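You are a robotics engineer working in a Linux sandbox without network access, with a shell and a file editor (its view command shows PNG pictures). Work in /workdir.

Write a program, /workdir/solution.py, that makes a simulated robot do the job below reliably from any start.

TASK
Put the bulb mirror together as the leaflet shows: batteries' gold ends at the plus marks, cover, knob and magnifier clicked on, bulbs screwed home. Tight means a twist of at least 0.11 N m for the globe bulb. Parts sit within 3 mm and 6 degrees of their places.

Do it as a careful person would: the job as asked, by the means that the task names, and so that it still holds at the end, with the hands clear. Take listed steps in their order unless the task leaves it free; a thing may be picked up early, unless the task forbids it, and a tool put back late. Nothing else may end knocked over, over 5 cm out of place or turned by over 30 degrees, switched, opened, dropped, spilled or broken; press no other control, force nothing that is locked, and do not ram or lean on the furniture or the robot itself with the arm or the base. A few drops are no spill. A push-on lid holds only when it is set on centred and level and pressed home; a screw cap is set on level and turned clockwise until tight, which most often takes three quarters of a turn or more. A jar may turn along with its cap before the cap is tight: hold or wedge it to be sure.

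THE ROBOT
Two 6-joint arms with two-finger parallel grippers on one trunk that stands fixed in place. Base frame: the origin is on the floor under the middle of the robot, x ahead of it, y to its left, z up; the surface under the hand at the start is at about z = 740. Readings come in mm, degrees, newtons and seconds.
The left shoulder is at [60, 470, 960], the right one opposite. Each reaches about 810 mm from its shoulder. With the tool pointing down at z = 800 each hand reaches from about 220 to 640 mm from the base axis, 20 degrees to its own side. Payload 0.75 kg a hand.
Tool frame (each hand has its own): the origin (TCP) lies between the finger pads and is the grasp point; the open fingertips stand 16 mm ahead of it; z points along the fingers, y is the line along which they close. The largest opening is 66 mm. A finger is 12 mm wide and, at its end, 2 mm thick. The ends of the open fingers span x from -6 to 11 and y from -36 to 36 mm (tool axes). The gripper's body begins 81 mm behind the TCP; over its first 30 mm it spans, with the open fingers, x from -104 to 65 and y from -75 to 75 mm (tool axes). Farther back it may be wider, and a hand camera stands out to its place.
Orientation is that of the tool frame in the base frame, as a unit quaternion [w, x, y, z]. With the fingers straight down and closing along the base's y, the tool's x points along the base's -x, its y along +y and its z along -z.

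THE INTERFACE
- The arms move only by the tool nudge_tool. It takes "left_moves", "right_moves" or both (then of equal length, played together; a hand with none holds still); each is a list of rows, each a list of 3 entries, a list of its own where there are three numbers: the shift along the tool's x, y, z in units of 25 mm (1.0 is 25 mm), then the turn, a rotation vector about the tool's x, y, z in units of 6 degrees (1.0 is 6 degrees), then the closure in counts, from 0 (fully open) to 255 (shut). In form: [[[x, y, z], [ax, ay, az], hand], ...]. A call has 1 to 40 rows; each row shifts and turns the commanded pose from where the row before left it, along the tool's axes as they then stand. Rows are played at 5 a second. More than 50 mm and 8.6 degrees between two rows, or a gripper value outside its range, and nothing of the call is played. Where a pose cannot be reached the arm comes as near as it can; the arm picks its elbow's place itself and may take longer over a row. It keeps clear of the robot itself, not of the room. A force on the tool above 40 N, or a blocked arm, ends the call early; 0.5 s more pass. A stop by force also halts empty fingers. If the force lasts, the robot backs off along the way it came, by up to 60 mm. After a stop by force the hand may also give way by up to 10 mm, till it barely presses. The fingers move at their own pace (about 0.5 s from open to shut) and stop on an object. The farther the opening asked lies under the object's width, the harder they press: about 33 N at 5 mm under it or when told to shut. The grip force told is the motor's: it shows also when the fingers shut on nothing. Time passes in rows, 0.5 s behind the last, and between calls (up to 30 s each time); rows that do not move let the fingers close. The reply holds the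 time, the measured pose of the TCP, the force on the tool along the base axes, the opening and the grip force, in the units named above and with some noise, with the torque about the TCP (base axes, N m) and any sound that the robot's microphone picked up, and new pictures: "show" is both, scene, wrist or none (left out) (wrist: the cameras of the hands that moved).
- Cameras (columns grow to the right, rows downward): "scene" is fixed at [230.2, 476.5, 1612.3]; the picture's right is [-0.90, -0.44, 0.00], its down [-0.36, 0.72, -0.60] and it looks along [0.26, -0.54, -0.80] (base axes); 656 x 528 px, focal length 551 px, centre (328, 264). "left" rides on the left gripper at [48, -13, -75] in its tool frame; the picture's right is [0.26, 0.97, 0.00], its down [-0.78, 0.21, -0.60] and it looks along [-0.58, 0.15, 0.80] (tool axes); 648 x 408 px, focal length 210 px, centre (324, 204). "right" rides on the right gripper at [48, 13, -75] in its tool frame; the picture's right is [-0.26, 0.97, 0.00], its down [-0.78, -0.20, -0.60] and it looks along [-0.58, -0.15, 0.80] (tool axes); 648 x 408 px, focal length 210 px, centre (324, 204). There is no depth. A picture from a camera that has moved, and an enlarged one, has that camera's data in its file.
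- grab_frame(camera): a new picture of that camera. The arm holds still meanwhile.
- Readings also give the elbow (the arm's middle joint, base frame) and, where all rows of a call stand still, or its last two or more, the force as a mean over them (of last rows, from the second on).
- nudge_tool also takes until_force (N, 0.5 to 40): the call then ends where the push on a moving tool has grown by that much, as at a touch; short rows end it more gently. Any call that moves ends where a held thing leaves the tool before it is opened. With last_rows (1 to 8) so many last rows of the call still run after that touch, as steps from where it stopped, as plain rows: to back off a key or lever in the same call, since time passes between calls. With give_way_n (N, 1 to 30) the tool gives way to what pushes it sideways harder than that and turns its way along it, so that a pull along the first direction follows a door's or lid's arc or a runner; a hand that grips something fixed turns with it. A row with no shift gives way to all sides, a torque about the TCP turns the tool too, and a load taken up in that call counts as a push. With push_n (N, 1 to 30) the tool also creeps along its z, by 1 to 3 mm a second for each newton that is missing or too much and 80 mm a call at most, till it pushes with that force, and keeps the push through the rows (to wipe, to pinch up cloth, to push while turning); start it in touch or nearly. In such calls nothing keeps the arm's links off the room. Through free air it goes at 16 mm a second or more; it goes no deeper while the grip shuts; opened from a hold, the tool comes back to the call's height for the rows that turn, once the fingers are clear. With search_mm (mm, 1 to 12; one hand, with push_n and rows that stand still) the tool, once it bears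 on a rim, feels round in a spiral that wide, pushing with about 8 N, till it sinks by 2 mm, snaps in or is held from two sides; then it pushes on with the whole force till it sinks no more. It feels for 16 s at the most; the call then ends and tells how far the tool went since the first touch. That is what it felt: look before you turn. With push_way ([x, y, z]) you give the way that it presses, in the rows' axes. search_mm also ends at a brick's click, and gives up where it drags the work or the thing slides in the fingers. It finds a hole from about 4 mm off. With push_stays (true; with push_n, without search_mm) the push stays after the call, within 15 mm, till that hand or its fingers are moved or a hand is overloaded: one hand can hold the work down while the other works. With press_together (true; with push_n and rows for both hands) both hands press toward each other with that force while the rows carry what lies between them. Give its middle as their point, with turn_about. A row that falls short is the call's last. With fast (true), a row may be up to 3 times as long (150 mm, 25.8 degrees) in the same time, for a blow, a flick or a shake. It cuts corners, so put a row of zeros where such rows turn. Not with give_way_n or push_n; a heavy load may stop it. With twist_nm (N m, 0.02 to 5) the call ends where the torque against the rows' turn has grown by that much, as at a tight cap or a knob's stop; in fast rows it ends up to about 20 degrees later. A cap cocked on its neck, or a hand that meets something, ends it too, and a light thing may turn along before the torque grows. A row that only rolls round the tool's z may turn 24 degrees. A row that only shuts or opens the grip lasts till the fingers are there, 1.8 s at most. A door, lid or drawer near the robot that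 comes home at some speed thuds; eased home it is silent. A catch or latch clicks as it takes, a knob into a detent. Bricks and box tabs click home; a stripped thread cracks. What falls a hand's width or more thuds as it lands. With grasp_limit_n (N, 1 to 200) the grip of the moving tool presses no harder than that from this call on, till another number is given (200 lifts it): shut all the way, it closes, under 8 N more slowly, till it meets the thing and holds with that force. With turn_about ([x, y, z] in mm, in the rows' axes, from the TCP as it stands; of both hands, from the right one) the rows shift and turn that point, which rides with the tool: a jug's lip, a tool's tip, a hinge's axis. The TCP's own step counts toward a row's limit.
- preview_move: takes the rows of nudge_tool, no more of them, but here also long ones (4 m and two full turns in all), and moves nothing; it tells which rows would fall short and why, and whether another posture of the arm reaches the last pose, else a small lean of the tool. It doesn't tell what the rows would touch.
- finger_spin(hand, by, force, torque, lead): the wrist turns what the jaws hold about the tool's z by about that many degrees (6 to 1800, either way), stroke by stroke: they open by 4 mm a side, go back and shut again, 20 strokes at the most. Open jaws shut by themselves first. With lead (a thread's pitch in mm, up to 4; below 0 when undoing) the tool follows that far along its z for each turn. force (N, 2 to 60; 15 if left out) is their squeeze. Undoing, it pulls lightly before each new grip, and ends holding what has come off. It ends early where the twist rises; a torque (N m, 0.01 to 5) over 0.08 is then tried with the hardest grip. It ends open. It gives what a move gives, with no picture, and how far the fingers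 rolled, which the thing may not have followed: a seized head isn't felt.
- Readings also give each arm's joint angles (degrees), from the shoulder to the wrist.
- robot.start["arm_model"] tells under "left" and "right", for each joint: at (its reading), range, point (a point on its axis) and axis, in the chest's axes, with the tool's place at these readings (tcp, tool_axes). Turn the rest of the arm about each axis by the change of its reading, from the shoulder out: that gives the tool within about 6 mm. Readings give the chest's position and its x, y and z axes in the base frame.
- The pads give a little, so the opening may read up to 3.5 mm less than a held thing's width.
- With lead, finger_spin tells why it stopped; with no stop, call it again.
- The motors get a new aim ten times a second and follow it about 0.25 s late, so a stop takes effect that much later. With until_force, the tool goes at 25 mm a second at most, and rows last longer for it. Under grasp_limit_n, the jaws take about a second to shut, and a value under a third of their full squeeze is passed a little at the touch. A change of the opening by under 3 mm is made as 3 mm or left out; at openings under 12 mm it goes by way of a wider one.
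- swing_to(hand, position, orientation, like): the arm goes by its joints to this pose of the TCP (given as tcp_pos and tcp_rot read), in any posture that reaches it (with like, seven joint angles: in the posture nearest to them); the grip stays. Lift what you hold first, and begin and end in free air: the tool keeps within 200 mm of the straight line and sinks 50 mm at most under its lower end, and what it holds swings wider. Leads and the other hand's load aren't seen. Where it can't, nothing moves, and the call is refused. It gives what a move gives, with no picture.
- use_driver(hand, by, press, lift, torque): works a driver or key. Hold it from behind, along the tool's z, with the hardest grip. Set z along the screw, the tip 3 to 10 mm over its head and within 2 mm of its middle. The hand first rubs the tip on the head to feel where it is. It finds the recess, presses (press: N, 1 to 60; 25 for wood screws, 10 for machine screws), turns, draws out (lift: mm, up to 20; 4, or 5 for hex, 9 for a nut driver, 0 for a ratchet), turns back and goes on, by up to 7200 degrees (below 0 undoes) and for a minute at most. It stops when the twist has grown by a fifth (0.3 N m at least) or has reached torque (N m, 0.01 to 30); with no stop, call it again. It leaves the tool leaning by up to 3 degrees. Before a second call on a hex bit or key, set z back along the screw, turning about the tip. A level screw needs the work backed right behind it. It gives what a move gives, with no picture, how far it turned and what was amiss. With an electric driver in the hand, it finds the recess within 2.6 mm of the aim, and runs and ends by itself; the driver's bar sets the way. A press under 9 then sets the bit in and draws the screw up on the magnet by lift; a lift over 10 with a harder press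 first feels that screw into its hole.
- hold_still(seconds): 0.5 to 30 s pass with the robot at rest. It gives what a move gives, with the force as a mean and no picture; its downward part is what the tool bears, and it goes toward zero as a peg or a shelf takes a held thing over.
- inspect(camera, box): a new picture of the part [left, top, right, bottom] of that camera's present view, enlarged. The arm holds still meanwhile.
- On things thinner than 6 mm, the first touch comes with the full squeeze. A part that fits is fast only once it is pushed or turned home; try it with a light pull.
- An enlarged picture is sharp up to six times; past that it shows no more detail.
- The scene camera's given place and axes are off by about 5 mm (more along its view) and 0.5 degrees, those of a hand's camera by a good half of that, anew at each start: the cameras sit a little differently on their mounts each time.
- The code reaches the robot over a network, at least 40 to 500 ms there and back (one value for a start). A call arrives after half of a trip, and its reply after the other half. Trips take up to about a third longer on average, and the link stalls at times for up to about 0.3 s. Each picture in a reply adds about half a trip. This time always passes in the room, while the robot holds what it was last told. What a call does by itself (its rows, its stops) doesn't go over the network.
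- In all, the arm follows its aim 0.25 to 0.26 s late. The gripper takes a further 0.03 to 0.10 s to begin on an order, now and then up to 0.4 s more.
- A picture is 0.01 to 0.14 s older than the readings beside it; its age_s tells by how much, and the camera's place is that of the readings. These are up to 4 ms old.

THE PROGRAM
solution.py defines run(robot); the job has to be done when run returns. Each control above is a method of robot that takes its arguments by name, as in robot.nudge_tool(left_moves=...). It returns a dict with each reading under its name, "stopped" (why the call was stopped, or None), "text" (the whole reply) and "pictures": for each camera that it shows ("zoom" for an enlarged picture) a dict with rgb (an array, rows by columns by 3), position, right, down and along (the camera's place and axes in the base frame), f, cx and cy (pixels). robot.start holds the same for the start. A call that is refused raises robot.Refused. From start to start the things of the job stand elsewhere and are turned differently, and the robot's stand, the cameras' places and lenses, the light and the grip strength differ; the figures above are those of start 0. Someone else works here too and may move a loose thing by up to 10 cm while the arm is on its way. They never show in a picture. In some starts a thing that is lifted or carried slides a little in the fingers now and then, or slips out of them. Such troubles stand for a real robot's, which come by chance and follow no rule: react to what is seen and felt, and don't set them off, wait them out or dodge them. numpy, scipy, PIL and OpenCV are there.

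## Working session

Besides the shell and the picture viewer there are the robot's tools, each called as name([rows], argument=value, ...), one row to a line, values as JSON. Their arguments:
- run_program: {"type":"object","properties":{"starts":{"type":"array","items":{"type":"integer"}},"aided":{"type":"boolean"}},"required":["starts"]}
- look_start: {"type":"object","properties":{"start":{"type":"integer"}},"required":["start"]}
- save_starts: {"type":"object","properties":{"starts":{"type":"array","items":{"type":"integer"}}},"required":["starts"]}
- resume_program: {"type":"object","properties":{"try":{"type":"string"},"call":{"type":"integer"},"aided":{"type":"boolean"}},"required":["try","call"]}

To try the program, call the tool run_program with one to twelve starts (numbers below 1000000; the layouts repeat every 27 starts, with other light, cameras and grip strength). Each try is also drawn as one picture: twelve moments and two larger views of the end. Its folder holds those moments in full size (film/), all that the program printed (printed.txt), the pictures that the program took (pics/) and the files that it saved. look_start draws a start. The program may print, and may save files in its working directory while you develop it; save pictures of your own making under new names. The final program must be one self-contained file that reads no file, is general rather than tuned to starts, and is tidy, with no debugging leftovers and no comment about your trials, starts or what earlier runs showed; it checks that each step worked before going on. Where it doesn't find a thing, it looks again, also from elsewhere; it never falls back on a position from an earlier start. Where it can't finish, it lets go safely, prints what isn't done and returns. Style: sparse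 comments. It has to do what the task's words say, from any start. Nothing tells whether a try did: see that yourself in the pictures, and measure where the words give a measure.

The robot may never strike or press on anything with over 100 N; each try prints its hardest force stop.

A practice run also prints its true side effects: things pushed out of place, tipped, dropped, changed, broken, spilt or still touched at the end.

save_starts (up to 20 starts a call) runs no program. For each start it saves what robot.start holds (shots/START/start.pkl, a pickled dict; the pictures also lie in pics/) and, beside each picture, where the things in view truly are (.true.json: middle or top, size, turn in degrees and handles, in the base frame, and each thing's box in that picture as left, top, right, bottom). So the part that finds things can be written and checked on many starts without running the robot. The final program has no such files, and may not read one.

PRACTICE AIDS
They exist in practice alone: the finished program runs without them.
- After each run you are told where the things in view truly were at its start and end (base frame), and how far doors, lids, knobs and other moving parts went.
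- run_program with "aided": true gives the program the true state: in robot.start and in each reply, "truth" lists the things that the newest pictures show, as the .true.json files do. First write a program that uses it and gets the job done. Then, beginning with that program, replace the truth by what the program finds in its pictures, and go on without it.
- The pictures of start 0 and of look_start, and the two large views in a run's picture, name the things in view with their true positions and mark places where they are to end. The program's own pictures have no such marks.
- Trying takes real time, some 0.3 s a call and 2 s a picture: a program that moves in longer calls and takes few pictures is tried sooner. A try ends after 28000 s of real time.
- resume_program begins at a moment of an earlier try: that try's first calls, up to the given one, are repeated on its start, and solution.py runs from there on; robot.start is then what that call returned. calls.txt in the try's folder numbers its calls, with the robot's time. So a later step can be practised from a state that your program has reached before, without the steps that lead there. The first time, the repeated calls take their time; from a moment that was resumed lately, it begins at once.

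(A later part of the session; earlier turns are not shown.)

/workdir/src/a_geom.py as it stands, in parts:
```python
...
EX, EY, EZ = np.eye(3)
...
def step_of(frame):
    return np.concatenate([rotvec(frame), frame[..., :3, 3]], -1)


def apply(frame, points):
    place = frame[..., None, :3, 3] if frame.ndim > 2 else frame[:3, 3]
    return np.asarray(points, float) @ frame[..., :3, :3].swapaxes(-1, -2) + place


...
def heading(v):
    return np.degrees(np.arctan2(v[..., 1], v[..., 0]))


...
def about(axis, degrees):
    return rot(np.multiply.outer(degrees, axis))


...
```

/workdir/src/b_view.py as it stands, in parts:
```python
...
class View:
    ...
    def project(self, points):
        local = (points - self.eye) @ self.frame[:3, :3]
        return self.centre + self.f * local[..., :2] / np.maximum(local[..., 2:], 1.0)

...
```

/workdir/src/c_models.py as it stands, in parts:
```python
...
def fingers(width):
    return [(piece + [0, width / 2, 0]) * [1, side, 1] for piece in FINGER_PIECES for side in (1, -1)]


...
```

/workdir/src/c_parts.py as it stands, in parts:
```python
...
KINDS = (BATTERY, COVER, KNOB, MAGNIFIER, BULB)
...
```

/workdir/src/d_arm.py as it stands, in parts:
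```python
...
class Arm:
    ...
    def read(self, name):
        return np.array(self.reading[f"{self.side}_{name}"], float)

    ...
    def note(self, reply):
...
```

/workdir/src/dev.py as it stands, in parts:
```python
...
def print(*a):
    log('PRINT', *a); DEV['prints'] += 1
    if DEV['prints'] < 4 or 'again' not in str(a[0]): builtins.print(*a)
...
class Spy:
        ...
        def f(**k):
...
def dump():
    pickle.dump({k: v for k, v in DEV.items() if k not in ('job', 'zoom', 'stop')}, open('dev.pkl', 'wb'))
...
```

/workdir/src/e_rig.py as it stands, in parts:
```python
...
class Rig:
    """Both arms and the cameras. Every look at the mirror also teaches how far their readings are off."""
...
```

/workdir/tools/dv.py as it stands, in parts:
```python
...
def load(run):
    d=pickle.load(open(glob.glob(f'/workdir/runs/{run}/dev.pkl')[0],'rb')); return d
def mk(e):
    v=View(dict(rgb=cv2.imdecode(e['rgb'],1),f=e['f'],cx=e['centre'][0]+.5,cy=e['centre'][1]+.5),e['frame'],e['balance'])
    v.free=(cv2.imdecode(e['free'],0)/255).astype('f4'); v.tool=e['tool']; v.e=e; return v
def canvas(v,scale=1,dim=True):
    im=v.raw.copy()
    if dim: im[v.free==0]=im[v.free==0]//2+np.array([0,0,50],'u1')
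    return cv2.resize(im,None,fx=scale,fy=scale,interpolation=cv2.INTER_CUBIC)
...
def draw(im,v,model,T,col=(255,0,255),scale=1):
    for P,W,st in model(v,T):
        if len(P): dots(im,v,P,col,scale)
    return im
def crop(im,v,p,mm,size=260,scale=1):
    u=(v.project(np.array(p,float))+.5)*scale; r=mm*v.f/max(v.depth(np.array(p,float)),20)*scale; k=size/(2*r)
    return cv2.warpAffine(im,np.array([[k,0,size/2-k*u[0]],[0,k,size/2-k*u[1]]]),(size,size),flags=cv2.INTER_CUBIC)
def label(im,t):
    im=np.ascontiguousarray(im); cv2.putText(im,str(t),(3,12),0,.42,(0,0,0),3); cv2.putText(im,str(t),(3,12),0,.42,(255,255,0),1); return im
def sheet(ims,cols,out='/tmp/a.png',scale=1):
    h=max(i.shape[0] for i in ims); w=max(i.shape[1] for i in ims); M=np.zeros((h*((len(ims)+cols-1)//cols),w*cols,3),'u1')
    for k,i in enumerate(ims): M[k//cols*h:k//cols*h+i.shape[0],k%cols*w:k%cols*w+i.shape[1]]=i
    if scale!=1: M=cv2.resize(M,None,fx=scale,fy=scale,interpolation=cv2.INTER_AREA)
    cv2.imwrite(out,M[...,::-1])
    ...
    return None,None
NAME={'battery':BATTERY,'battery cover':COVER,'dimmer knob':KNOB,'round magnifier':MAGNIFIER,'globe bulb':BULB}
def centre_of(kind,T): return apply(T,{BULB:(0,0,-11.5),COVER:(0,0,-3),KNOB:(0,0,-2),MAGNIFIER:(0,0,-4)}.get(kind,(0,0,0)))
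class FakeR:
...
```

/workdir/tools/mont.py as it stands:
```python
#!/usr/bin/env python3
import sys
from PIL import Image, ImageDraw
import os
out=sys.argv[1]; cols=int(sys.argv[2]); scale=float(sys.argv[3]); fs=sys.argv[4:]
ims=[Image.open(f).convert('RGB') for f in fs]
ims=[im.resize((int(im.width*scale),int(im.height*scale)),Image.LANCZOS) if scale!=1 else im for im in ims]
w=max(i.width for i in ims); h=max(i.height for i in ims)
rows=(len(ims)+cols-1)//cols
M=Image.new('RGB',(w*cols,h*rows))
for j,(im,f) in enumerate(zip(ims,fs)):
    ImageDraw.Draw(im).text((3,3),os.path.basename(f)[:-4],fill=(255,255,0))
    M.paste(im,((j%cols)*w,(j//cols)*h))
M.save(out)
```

```bash
cd /workdir; cat > /tmp/p.py <<'E'
exec(open('/workdir/tools/dv.py').read())
ALL=pickle.load(open('/workdir/tools/bulbviews.pkl','rb')); ims=[]
want={0:(536,546),6:(324,344,423,558),9:(368,),10:(440,)}
for s,ns in want.items():
    d=load(f'020_start{s}'); rig=Rig(FakeR(s))
    for n in ns:
        e=[e for e in d['views'] if e['tag']=='observe' and n-3<=e['n']<=n][-1]; p=[x for x in d['views'] if x['tag']=='part' and abs(x['n']-n)<3][0]
        v=mk(e); im=canvas(v,2,dim=False); arm=rig.left if e['side']=='left' else rig.right
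        ck=max(int(f.split('_')[-1][:-4]) for f in glob.glob(f'/workdir/runs/020_start{s}/ck_*') if int(f.split('_')[-1][:-4])<n)
        r=[r for r in d['rec'] if r[0]==p['n']+6][0]; arm.note(r[3]); T=arm.frame
        r0=[r for r in d['rec'] if r[0]==e['n']][0]; arm.note(r0[3]); T=e['tool']@inv(arm.frame)@T
        for pc in fingers(51)[:2]: 
            P=apply(T,pc[[0,1,3,2,0]]); cv2.polylines(im,[((v.project(P)+.5)*2).astype('i4')],False,(255,0,255),2)
        ims.append(label(crop(im,v,p['fit'][:3,3],85,380,2),f'{s}/{n}'))
sheet(ims,4)
E
python /tmp/p.py
```

```text
(no output)
```

View /tmp/a.png

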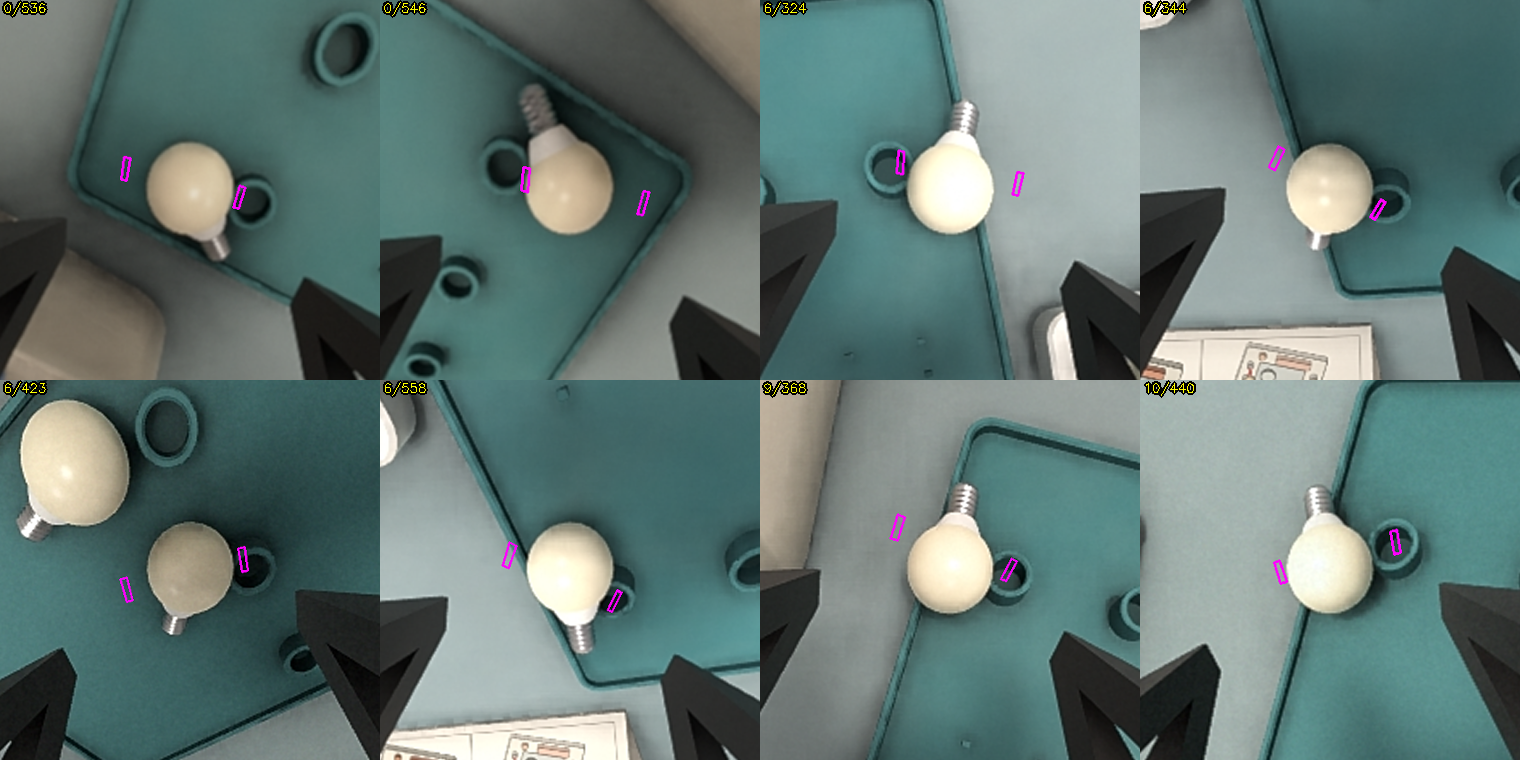

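```bash
cd /workdir; cat >> tools/dv.py <<'E'
class _U(pickle.Unpickler):
    def persistent_load(self, p):
        return {k.name: k for k in KINDS}[p[1]] if p[0] == 'kind' else self.r if p[0] == 'spy' else globals()[p[1]]
def cks(run): return sorted(int(f.split('_')[-1][:-4]) for f in glob.glob(f'/workdir/runs/{run}/ck_*'))
def ck(run,n):
    n=max(k for k in cks(run) if k<=n); u=_U(open(f'/workdir/runs/{run}/ck_{n}.pkl','rb')); u.r=FakeR(0); u.r.start=pickle.load(open(f'/workdir/runs/{run}/start.pkl','rb'))
    job=u.load(); job.rig.left.errors, job.rig.right.errors = job.rig.state[Rig.LEFT], job.rig.state[Rig.RIGHT]; return job
E
cat > /tmp/p.py <<'E'
exec(open('/workdir/tools/dv.py').read())
for s in (0,2,3,4,5,6,7,8,9,10,11,12):
    job=ck(f'020_start{s}',330); T=[t for t in job.rig.robot.start['truth'] if 'tray' in t['name']]
    out=[]
    for tr in job.bench.trays:
        c=tr.mean(0); t=min(T,key=lambda t:norm(t['centre'][:2]-c)); a,b=tr[1]-tr[0],tr[2]-tr[1]
        if abs(a[0])>abs(b[0]): a,b=b,a
        if norm(t['centre'][:2]-c)<60: out.append(f"{t['name'][:4]} {t['size']} d{(c-t['centre'][:2]).round()} sz {norm(a):.0f},{norm(b):.0f} yaw {(heading(a)-t['yaw']+90)%180-90:.0f}")
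    print(s,len(job.bench.trays),' | '.join(out))
E
python /tmp/p.py
```

```text
0 2 batt [210.0, 260.0, 19.0] d[9. 0.] sz 214,268 yaw 0
2 2 batt [210.0, 260.0, 19.0] d[ 2. -3.] sz 210,265 yaw 0 | bulb [210.0, 260.0, 19.0] d[-5. -4.] sz 205,260 yaw 0
3 2 bulb [210.0, 260.0, 19.0] d[-0. -4.] sz 211,265 yaw 0 | batt [210.0, 260.0, 19.0] d[ 1. -2.] sz 212,264 yaw -1
4 2 batt [210.0, 260.0, 19.0] d[ 3. -1.] sz 210,270 yaw 0 | bulb [210.0, 260.0, 19.0] d[-2. -2.] sz 216,270 yaw 0
5 2 batt [210.0, 260.0, 19.0] d[2. 0.] sz 210,265 yaw 0 | bulb [210.0, 260.0, 19.0] d[ 2. -4.] sz 210,264 yaw -1
6 2 bulb [210.0, 260.0, 19.0] d[ 5. -1.] sz 216,267 yaw -0 | batt [210.0, 260.0, 19.0] d[-0.  2.] sz 215,267 yaw -0
7 2 batt [210.0, 260.0, 19.0] d[5. 2.] sz 205,260 yaw 0
8 2 batt [210.0, 260.0, 19.0] d[ 5. -2.] sz 215,270 yaw 0
9 2 batt [210.0, 260.0, 19.0] d[1. 3.] sz 216,267 yaw -0 | bulb [210.0, 260.0, 19.0] d[2. 3.] sz 213,269 yaw 0
10 2 batt [210.0, 260.0, 19.0] d[ 8. -2.] sz 215,265 yaw 0 | bulb [210.0, 260.0, 19.0] d[ 6. -3.] sz 210,265 yaw -1
11 2 batt [210.0, 260.0, 19.0] d[2. 0.] sz 210,265 yaw 0
12 2 batt [210.0, 260.0, 19.0] d[ 5. -2.] sz 216,265 yaw 0
```

```bash
cd /workdir; cat > /tmp/p.py <<'E'
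exec(open('/workdir/tools/dv.py').read())
import json
for k in range(27):
    T=[]
    for f in glob.glob(f'/workdir/shots/{k}/**/*.true.json',recursive=True):
        j=json.load(open(f)); T+= j if isinstance(j,list) else j.get('things',[])
    tr={t['name']:t for t in T if 'tray' in t['name']}; o=set()
    for t in T:
        if t['name']=='globe bulb' and t['centre'][2]>772 and tr:
            a=min(tr.values(),key=lambda a:norm(np.subtract(a['centre'],t['centre'])))
            o.add(tuple(int(x) for x in (about(EZ,-a['yaw'])@np.subtract(t['centre'],a['centre']))[:2].round()))
    print(k,o,end='; ')
E
python /tmp/p.py; sed -n '/^\[56[5-9] /,/^\[603 /p' runs/020_start4/log.txt | grep -v -E " mirror |loose" | cut -c1-170; ls runs/020_start4/pics | wc -l; ls runs/020_start4/pics | grep png | tail -48 | head -30 | tr '\n' ' '
```

```text
0 {(65, 45), (729, -20)}; 1 set(); 2 {(65, 45)}; 3 set(); 4 {(-66, 45)}; 5 set(); 6 set(); 7 {(625, 43)}; 8 {(609, 68), (-65, 45)}; 9 {(1, 46)}; 10 {(0, 45)}; 11 {(560, -6)}; 12 {(604, 68)}; 13 {(-1, 45), (64, 45), (0, 45)}; 14 {(648, 21), (0, 45)}; 15 {(65, 45)}; 16 {(0, 45)}; 17 {(654, 45)}; 18 {(-65, 44), (-65, 45)}; 19 {(-1, 45)}; 20 {(-1, 45)}; 21 set(); 22 {(650, 47)}; 23 set(); 24 {(0, 45)}; 25 {(1, 45), (66, 45), (0, 45)}; 26 {(-1, 45), (576, 10)}; [565 1063] PRINT the left hand missed its grip; trying again
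[565 1063] FETCH right bulb 1
[565 1063] pickup right bulb 1 cost 9.5 left [666.7 282.3 757.7] tilt 15 q [-19. 75. 150. 5. 60. 29.]
[568 1072] fit bulb share 0.60 hits 110 change [0.5 6.5 0. -0.4 1.8 1.5] true-est [0.5 1. -0.3] tilt 91/96
[568 1072] pickup right bulb 1 cost 10.7 left [669.1 282.4 758.1] tilt 12 q [-18. 78. 155. 5. 65. -112.]
[573 1084] settle x2 z 766.8 elbow 154 tilt 12 off [-0.3 0.8 0.4] F [-3.7 1.1 18. ] w 52.2
[576 1093] PRINT the left hand missed its grip; trying again
[576 1093] FETCH right bulb 1
[576 1093] pickup right bulb 1 cost 11.7 left [669.1 282.4 758.1] tilt 12 q [-19. 78. 157. 5. 65. 68.]
[579 1129] fit bulb share 0.59 hits 109 change [2.2 1.5 0. -0.3 -0.3 1.6] true-est [1.3 1.2 -1.7] tilt 90/97
[579 1129] pickup right bulb 1 cost 11.6 left [669.9 281. 758.2] tilt 17 q [-20. 75. 148. 9. 57. 50.]
[583 1137] settle x1 z 767.0 elbow 149 tilt 17 off [-0.5 -0.5 2.3] F [-15.6 5.7 14.3] w 51.5
[584 1138] text: nudge_tool stopped in row 1 (left hand): the force on the tool passed its limit at 40 N (the readings are from after the stop)
[587 1141] PRINT the left hand missed its grip; trying again
[587 1141] FETCH right bulb 1
[587 1141] SURVEY bulb
[590 1147] pickup right bulb 1 cost 10.3 left [672.2 280.8 758.3] tilt 12 q [-18. 79. 158. 4. 66. -138.]
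[593 1157] fit bulb share 0.82 hits 147 change [0.1 0.7 0. 0.1 0. 0.1] true-est [1.7 0.6 0.5] tilt 88/86
[593 1157] pickup right bulb 1 cost 10.8 left [672.1 281.2 758.3] tilt 20 q [-20. 72. 143. 9. 51. -6.]
[599 1170] settle x3 z 767.6 elbow 143 tilt 20 off [-0.9 1.4 -2.2] F [0.4 0.1 -3.5] w 51.0
[602 1173] fit bulb held share 0.52 hits 78 change [4.3 -1.4 -0.7 -3.2 0.3 1.2] true-est [0.4 -0.4 0.1] tilt 89/85
[602 1173] INSERT left right bulb 1
[602 1173] LAY_DOWN left 
[606 1186] FETCH right bulb 1
[606 1186] pickup right bulb 1 cost 1.5 left [467. 407.8 758. ] tilt 40 q [-29. 47. 80. 58. 49. 45.]
[609 1191] fit bulb share 0.75 hits 125 change [0.2 -3.7 -0. -0.3 -0. 0.3] true-est [1.3 0.1 1. ] tilt 80/78
[609 1191] pickup right bulb 1 cost 1.6 left [467.1 408.6 757.4] tilt 42 q [-29. 49. 82. 57. 53. 43.]
[615 1199] settle x3 z 762.3 elbow 83 tilt 42 off [2.5 -1.6 6.7] F [3. -2.2 -3.2] w 51.0
[616 1200] PRINT the left hand missed its grip; trying again
[616 1200] FETCH right bulb 1
[616 1200] pickup right bulb 1 cost 3.6 left [467.1 408.6 757.4] tilt 38 q [-28. 47. 82. 53. 50. 47.]
[619 1203] fit bulb share 0.80 hits 135 change [0.2 -4. -0. -0.3 -0.1 0.2] true-est [1.3 0.4 1.3] tilt 80/78
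[619 1203] pickup right bulb 1 cost 3.6 left [467.1 408.3 757.2] tilt 38 q [-28. 47. 82. 53. 50. 47.]
[623 1210] settle x1 z 762.7 elbow 82 tilt 38 off [-0.8 0.1 -2.1] F [0.1 0. 1.5] w 51.0
[626 1212] fit bulb held share 0.75 hits 109 change [0.8 0. -1.5 -0.7 0.2 0.1] true-est [1.3 -0.1 0.9] tilt 80/77
[626 1212] INSERT left right bulb 1
[627 1217] FIND_MIRROR
[630 1223] INSERT left right bulb 1
[631 1229] FIND_MIRROR
[634 1235] INSERT left right bulb 1
[635 1242] FIND_MIRROR
[638 1248] INSERT left right bulb 1
[639 1254] FIND_MIRROR
[642 1260] INSERT left right bulb 1
[643 1266] FIND_MIRROR
[646 1272] INSERT left right bulb 1
[648 1279] fit bulb held share 0.39 hits 61 change [18.4 9.2 1. -0.3 -0.1 -4. ] true-est [3.7 -2.6 -1. ] tilt 11/21
[651 1287] settle x2 z 787.0 elbow 93 tilt 40 off [0.1 -0.5 0.6] F [-1.6 4.2 7.6] w 34.7
[653 1290] bear2 from z 787.8 off [-0.2 -3.4 -0.1] F [-0.7 -2.9 9.9] w 34.7
[654 1297] text: nudge_tool the left tool went since the first touch: [-6.6, 1.1, -7.7] | stopped in row 3 (left hand): it sank and bears again, or is held from two sides
[656 1299] PRINT right bulb 1 did not enter; trying again
[656 1299] INSERT left right bulb 1
[657 1301] FIND_MIRROR
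[660 1306] INSERT left right bulb 1
[661 1313] FIND_MIRROR
[664 1318] INSERT left right bulb 1
[665 1324] FIND_MIRROR
[668 1330] INSERT left right bulb 1
[669 1336] FIND_MIRROR
[672 1342] INSERT left right bulb 1
[673 1348] FIND_MIRROR
[676 1354] INSERT left right bulb 1
[677 1360] LAY_DOWN left 
[682 1375] PRINT Not done: right bulb 1
[682 1375] END
384
631_left.png 632_zoom.png 634_left.png 642_left.png 645_left.png 646_zoom.png 648_left.png 655_zoom.png 662_left.png 663_zoom.png 665_left.png 672_left.png 673_zoom.png 675_left.png 680_zoom.png 681_left.png 683_scene.png 684_zoom.png 685_left.png 687_scene.png 688_zoom.png 689_left.png 691_scene.png 692_zoom.png 693_left.png 695_scene.png 696_zoom.png 697_left.png 699_scene.png 700_zoom.png 
```

```bash
cd /workdir; ls runs/020_start4/pics | grep png | awk -F_ '$1>560 && $1<612' | tr '\n' ' '; sed -n '556,590p' runs/020_start4/calls.txt | awk '{printf "%s:%s:%s ",$1,$2,substr($4,1,5)}'; cd runs/020_start4/pics; python /workdir/tools/mont.py /tmp/a.png 3 0.8 $(ls | grep left.png | awk -F_ '$1>566 && $1<600' | head -6)
```

```text
571_right.png 572_zoom.png 604_right.png 605_zoom.png 608_left.png 609_zoom.png 556:1045.8:nudge 557:1052.0:nudge 558:1052.3:inspe 559:1054.9:nudge 560:1057.1:nudge 561:1058.3:nudge 562:1059.1:nudge 563:1059.9:nudge 564:1061.1:nudge 565:1062.7:nudge 566:1065.3:nudge 567:1072.2:nudge 568:1072.5:inspe 569:1075.2:nudge 570:1081.0:nudge 571:1082.2:nudge 572:1083.0:nudge 573:1083.8:nudge 574:1089.4:nudge 575:1091.2:nudge 576:1092.8:nudge 577:1122.3:nudge 578:1129.2:nudge 579:1129.6:inspe 580:1132.4:nudge 581:1134.8:nudge 582:1136.0:nudge 583:1136.8:nudge 584:1137.6:nudge 585:1138.6:nudge 586:1140.2:nudge 587:1141.0:swing 588:1142.0:nudge 589:1145.9:nudge 590:1147.0:nudge Traceback (most recent call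 last):
  File "/workdir/tools/mont.py", line 8, in <module>
    w=max(i.width for i in ims); h=max(i.height for i in ims)
ValueError: max() iterable argument is empty
```

View /tmp/a.png

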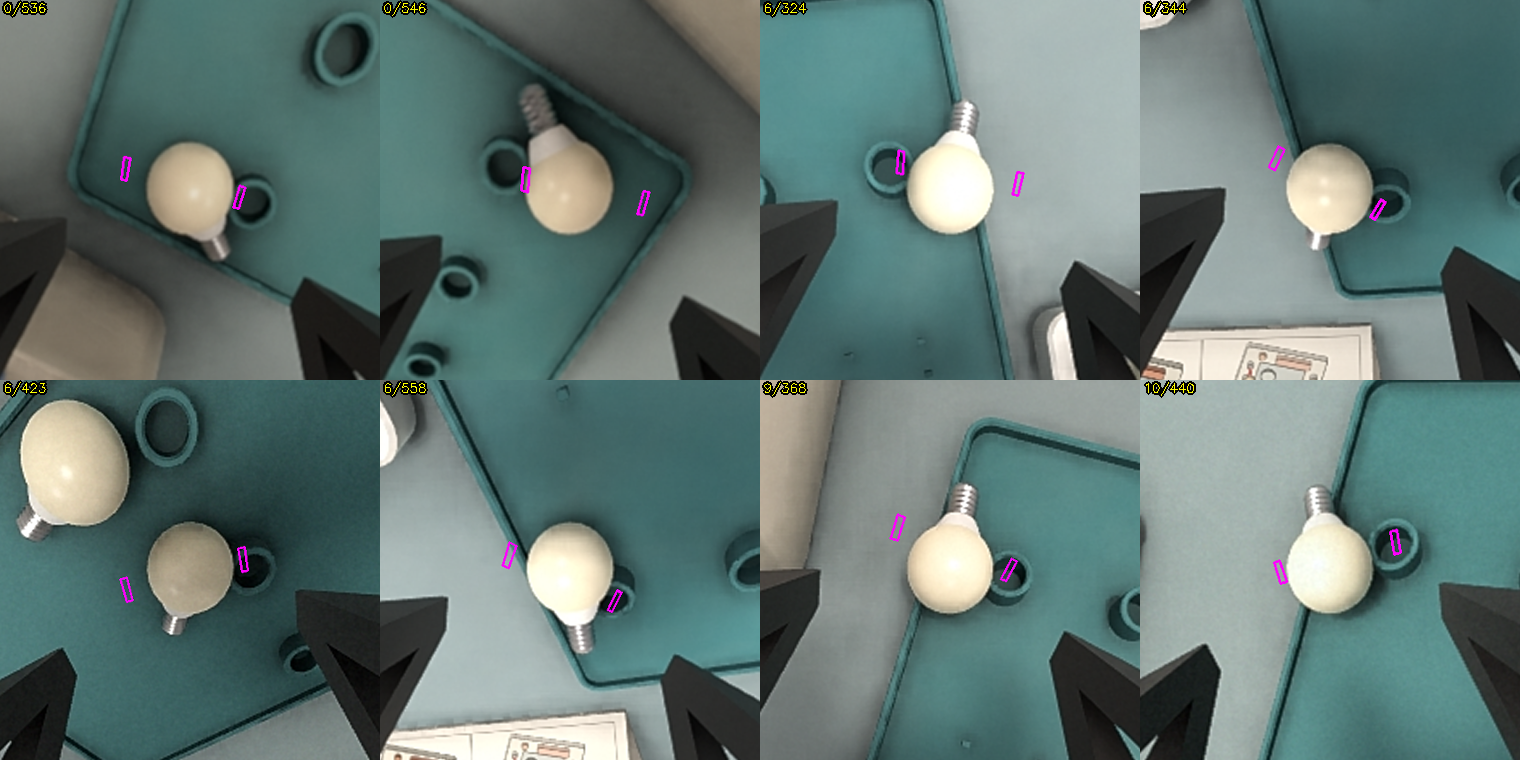

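```bash
cd /workdir; cat > /tmp/p.py <<'E'
exec(open('/workdir/tools/dv.py').read())
ims=[]; K={k.name:k for k in KINDS}; ALL=[]
for s in (0,2,5,6,7,9,10,11,12):
    d=load(f'020_start{s}')
    for e in d['views']:
        if e['tag']=='part' and e['kind']!='bulb': e['s']=s; ALL.append(e)
        if e['tag']=='part' and e['held'] and e['act']=='insert' and (e['kind']=='magnifier' or (e['kind']=='knob' and s in(0,11,10))):
            v=mk(e); im=canvas(v,dim=False); draw(im,v,K[e['kind']].edges,e['fit'])
            ims.append(label(crop(im,v,e['fit'][:3,3],K[e['kind']].size*1.35,290),f"{s}/{e['n']} {e['share']:.2f} {step_of(inv(e['guess'])@e['fit']).round()}"))
pickle.dump(ALL,open('/workdir/tools/partviews.pkl','wb'))
sheet(ims,5)
E
python /tmp/p.py
```

```text
(no output)
```

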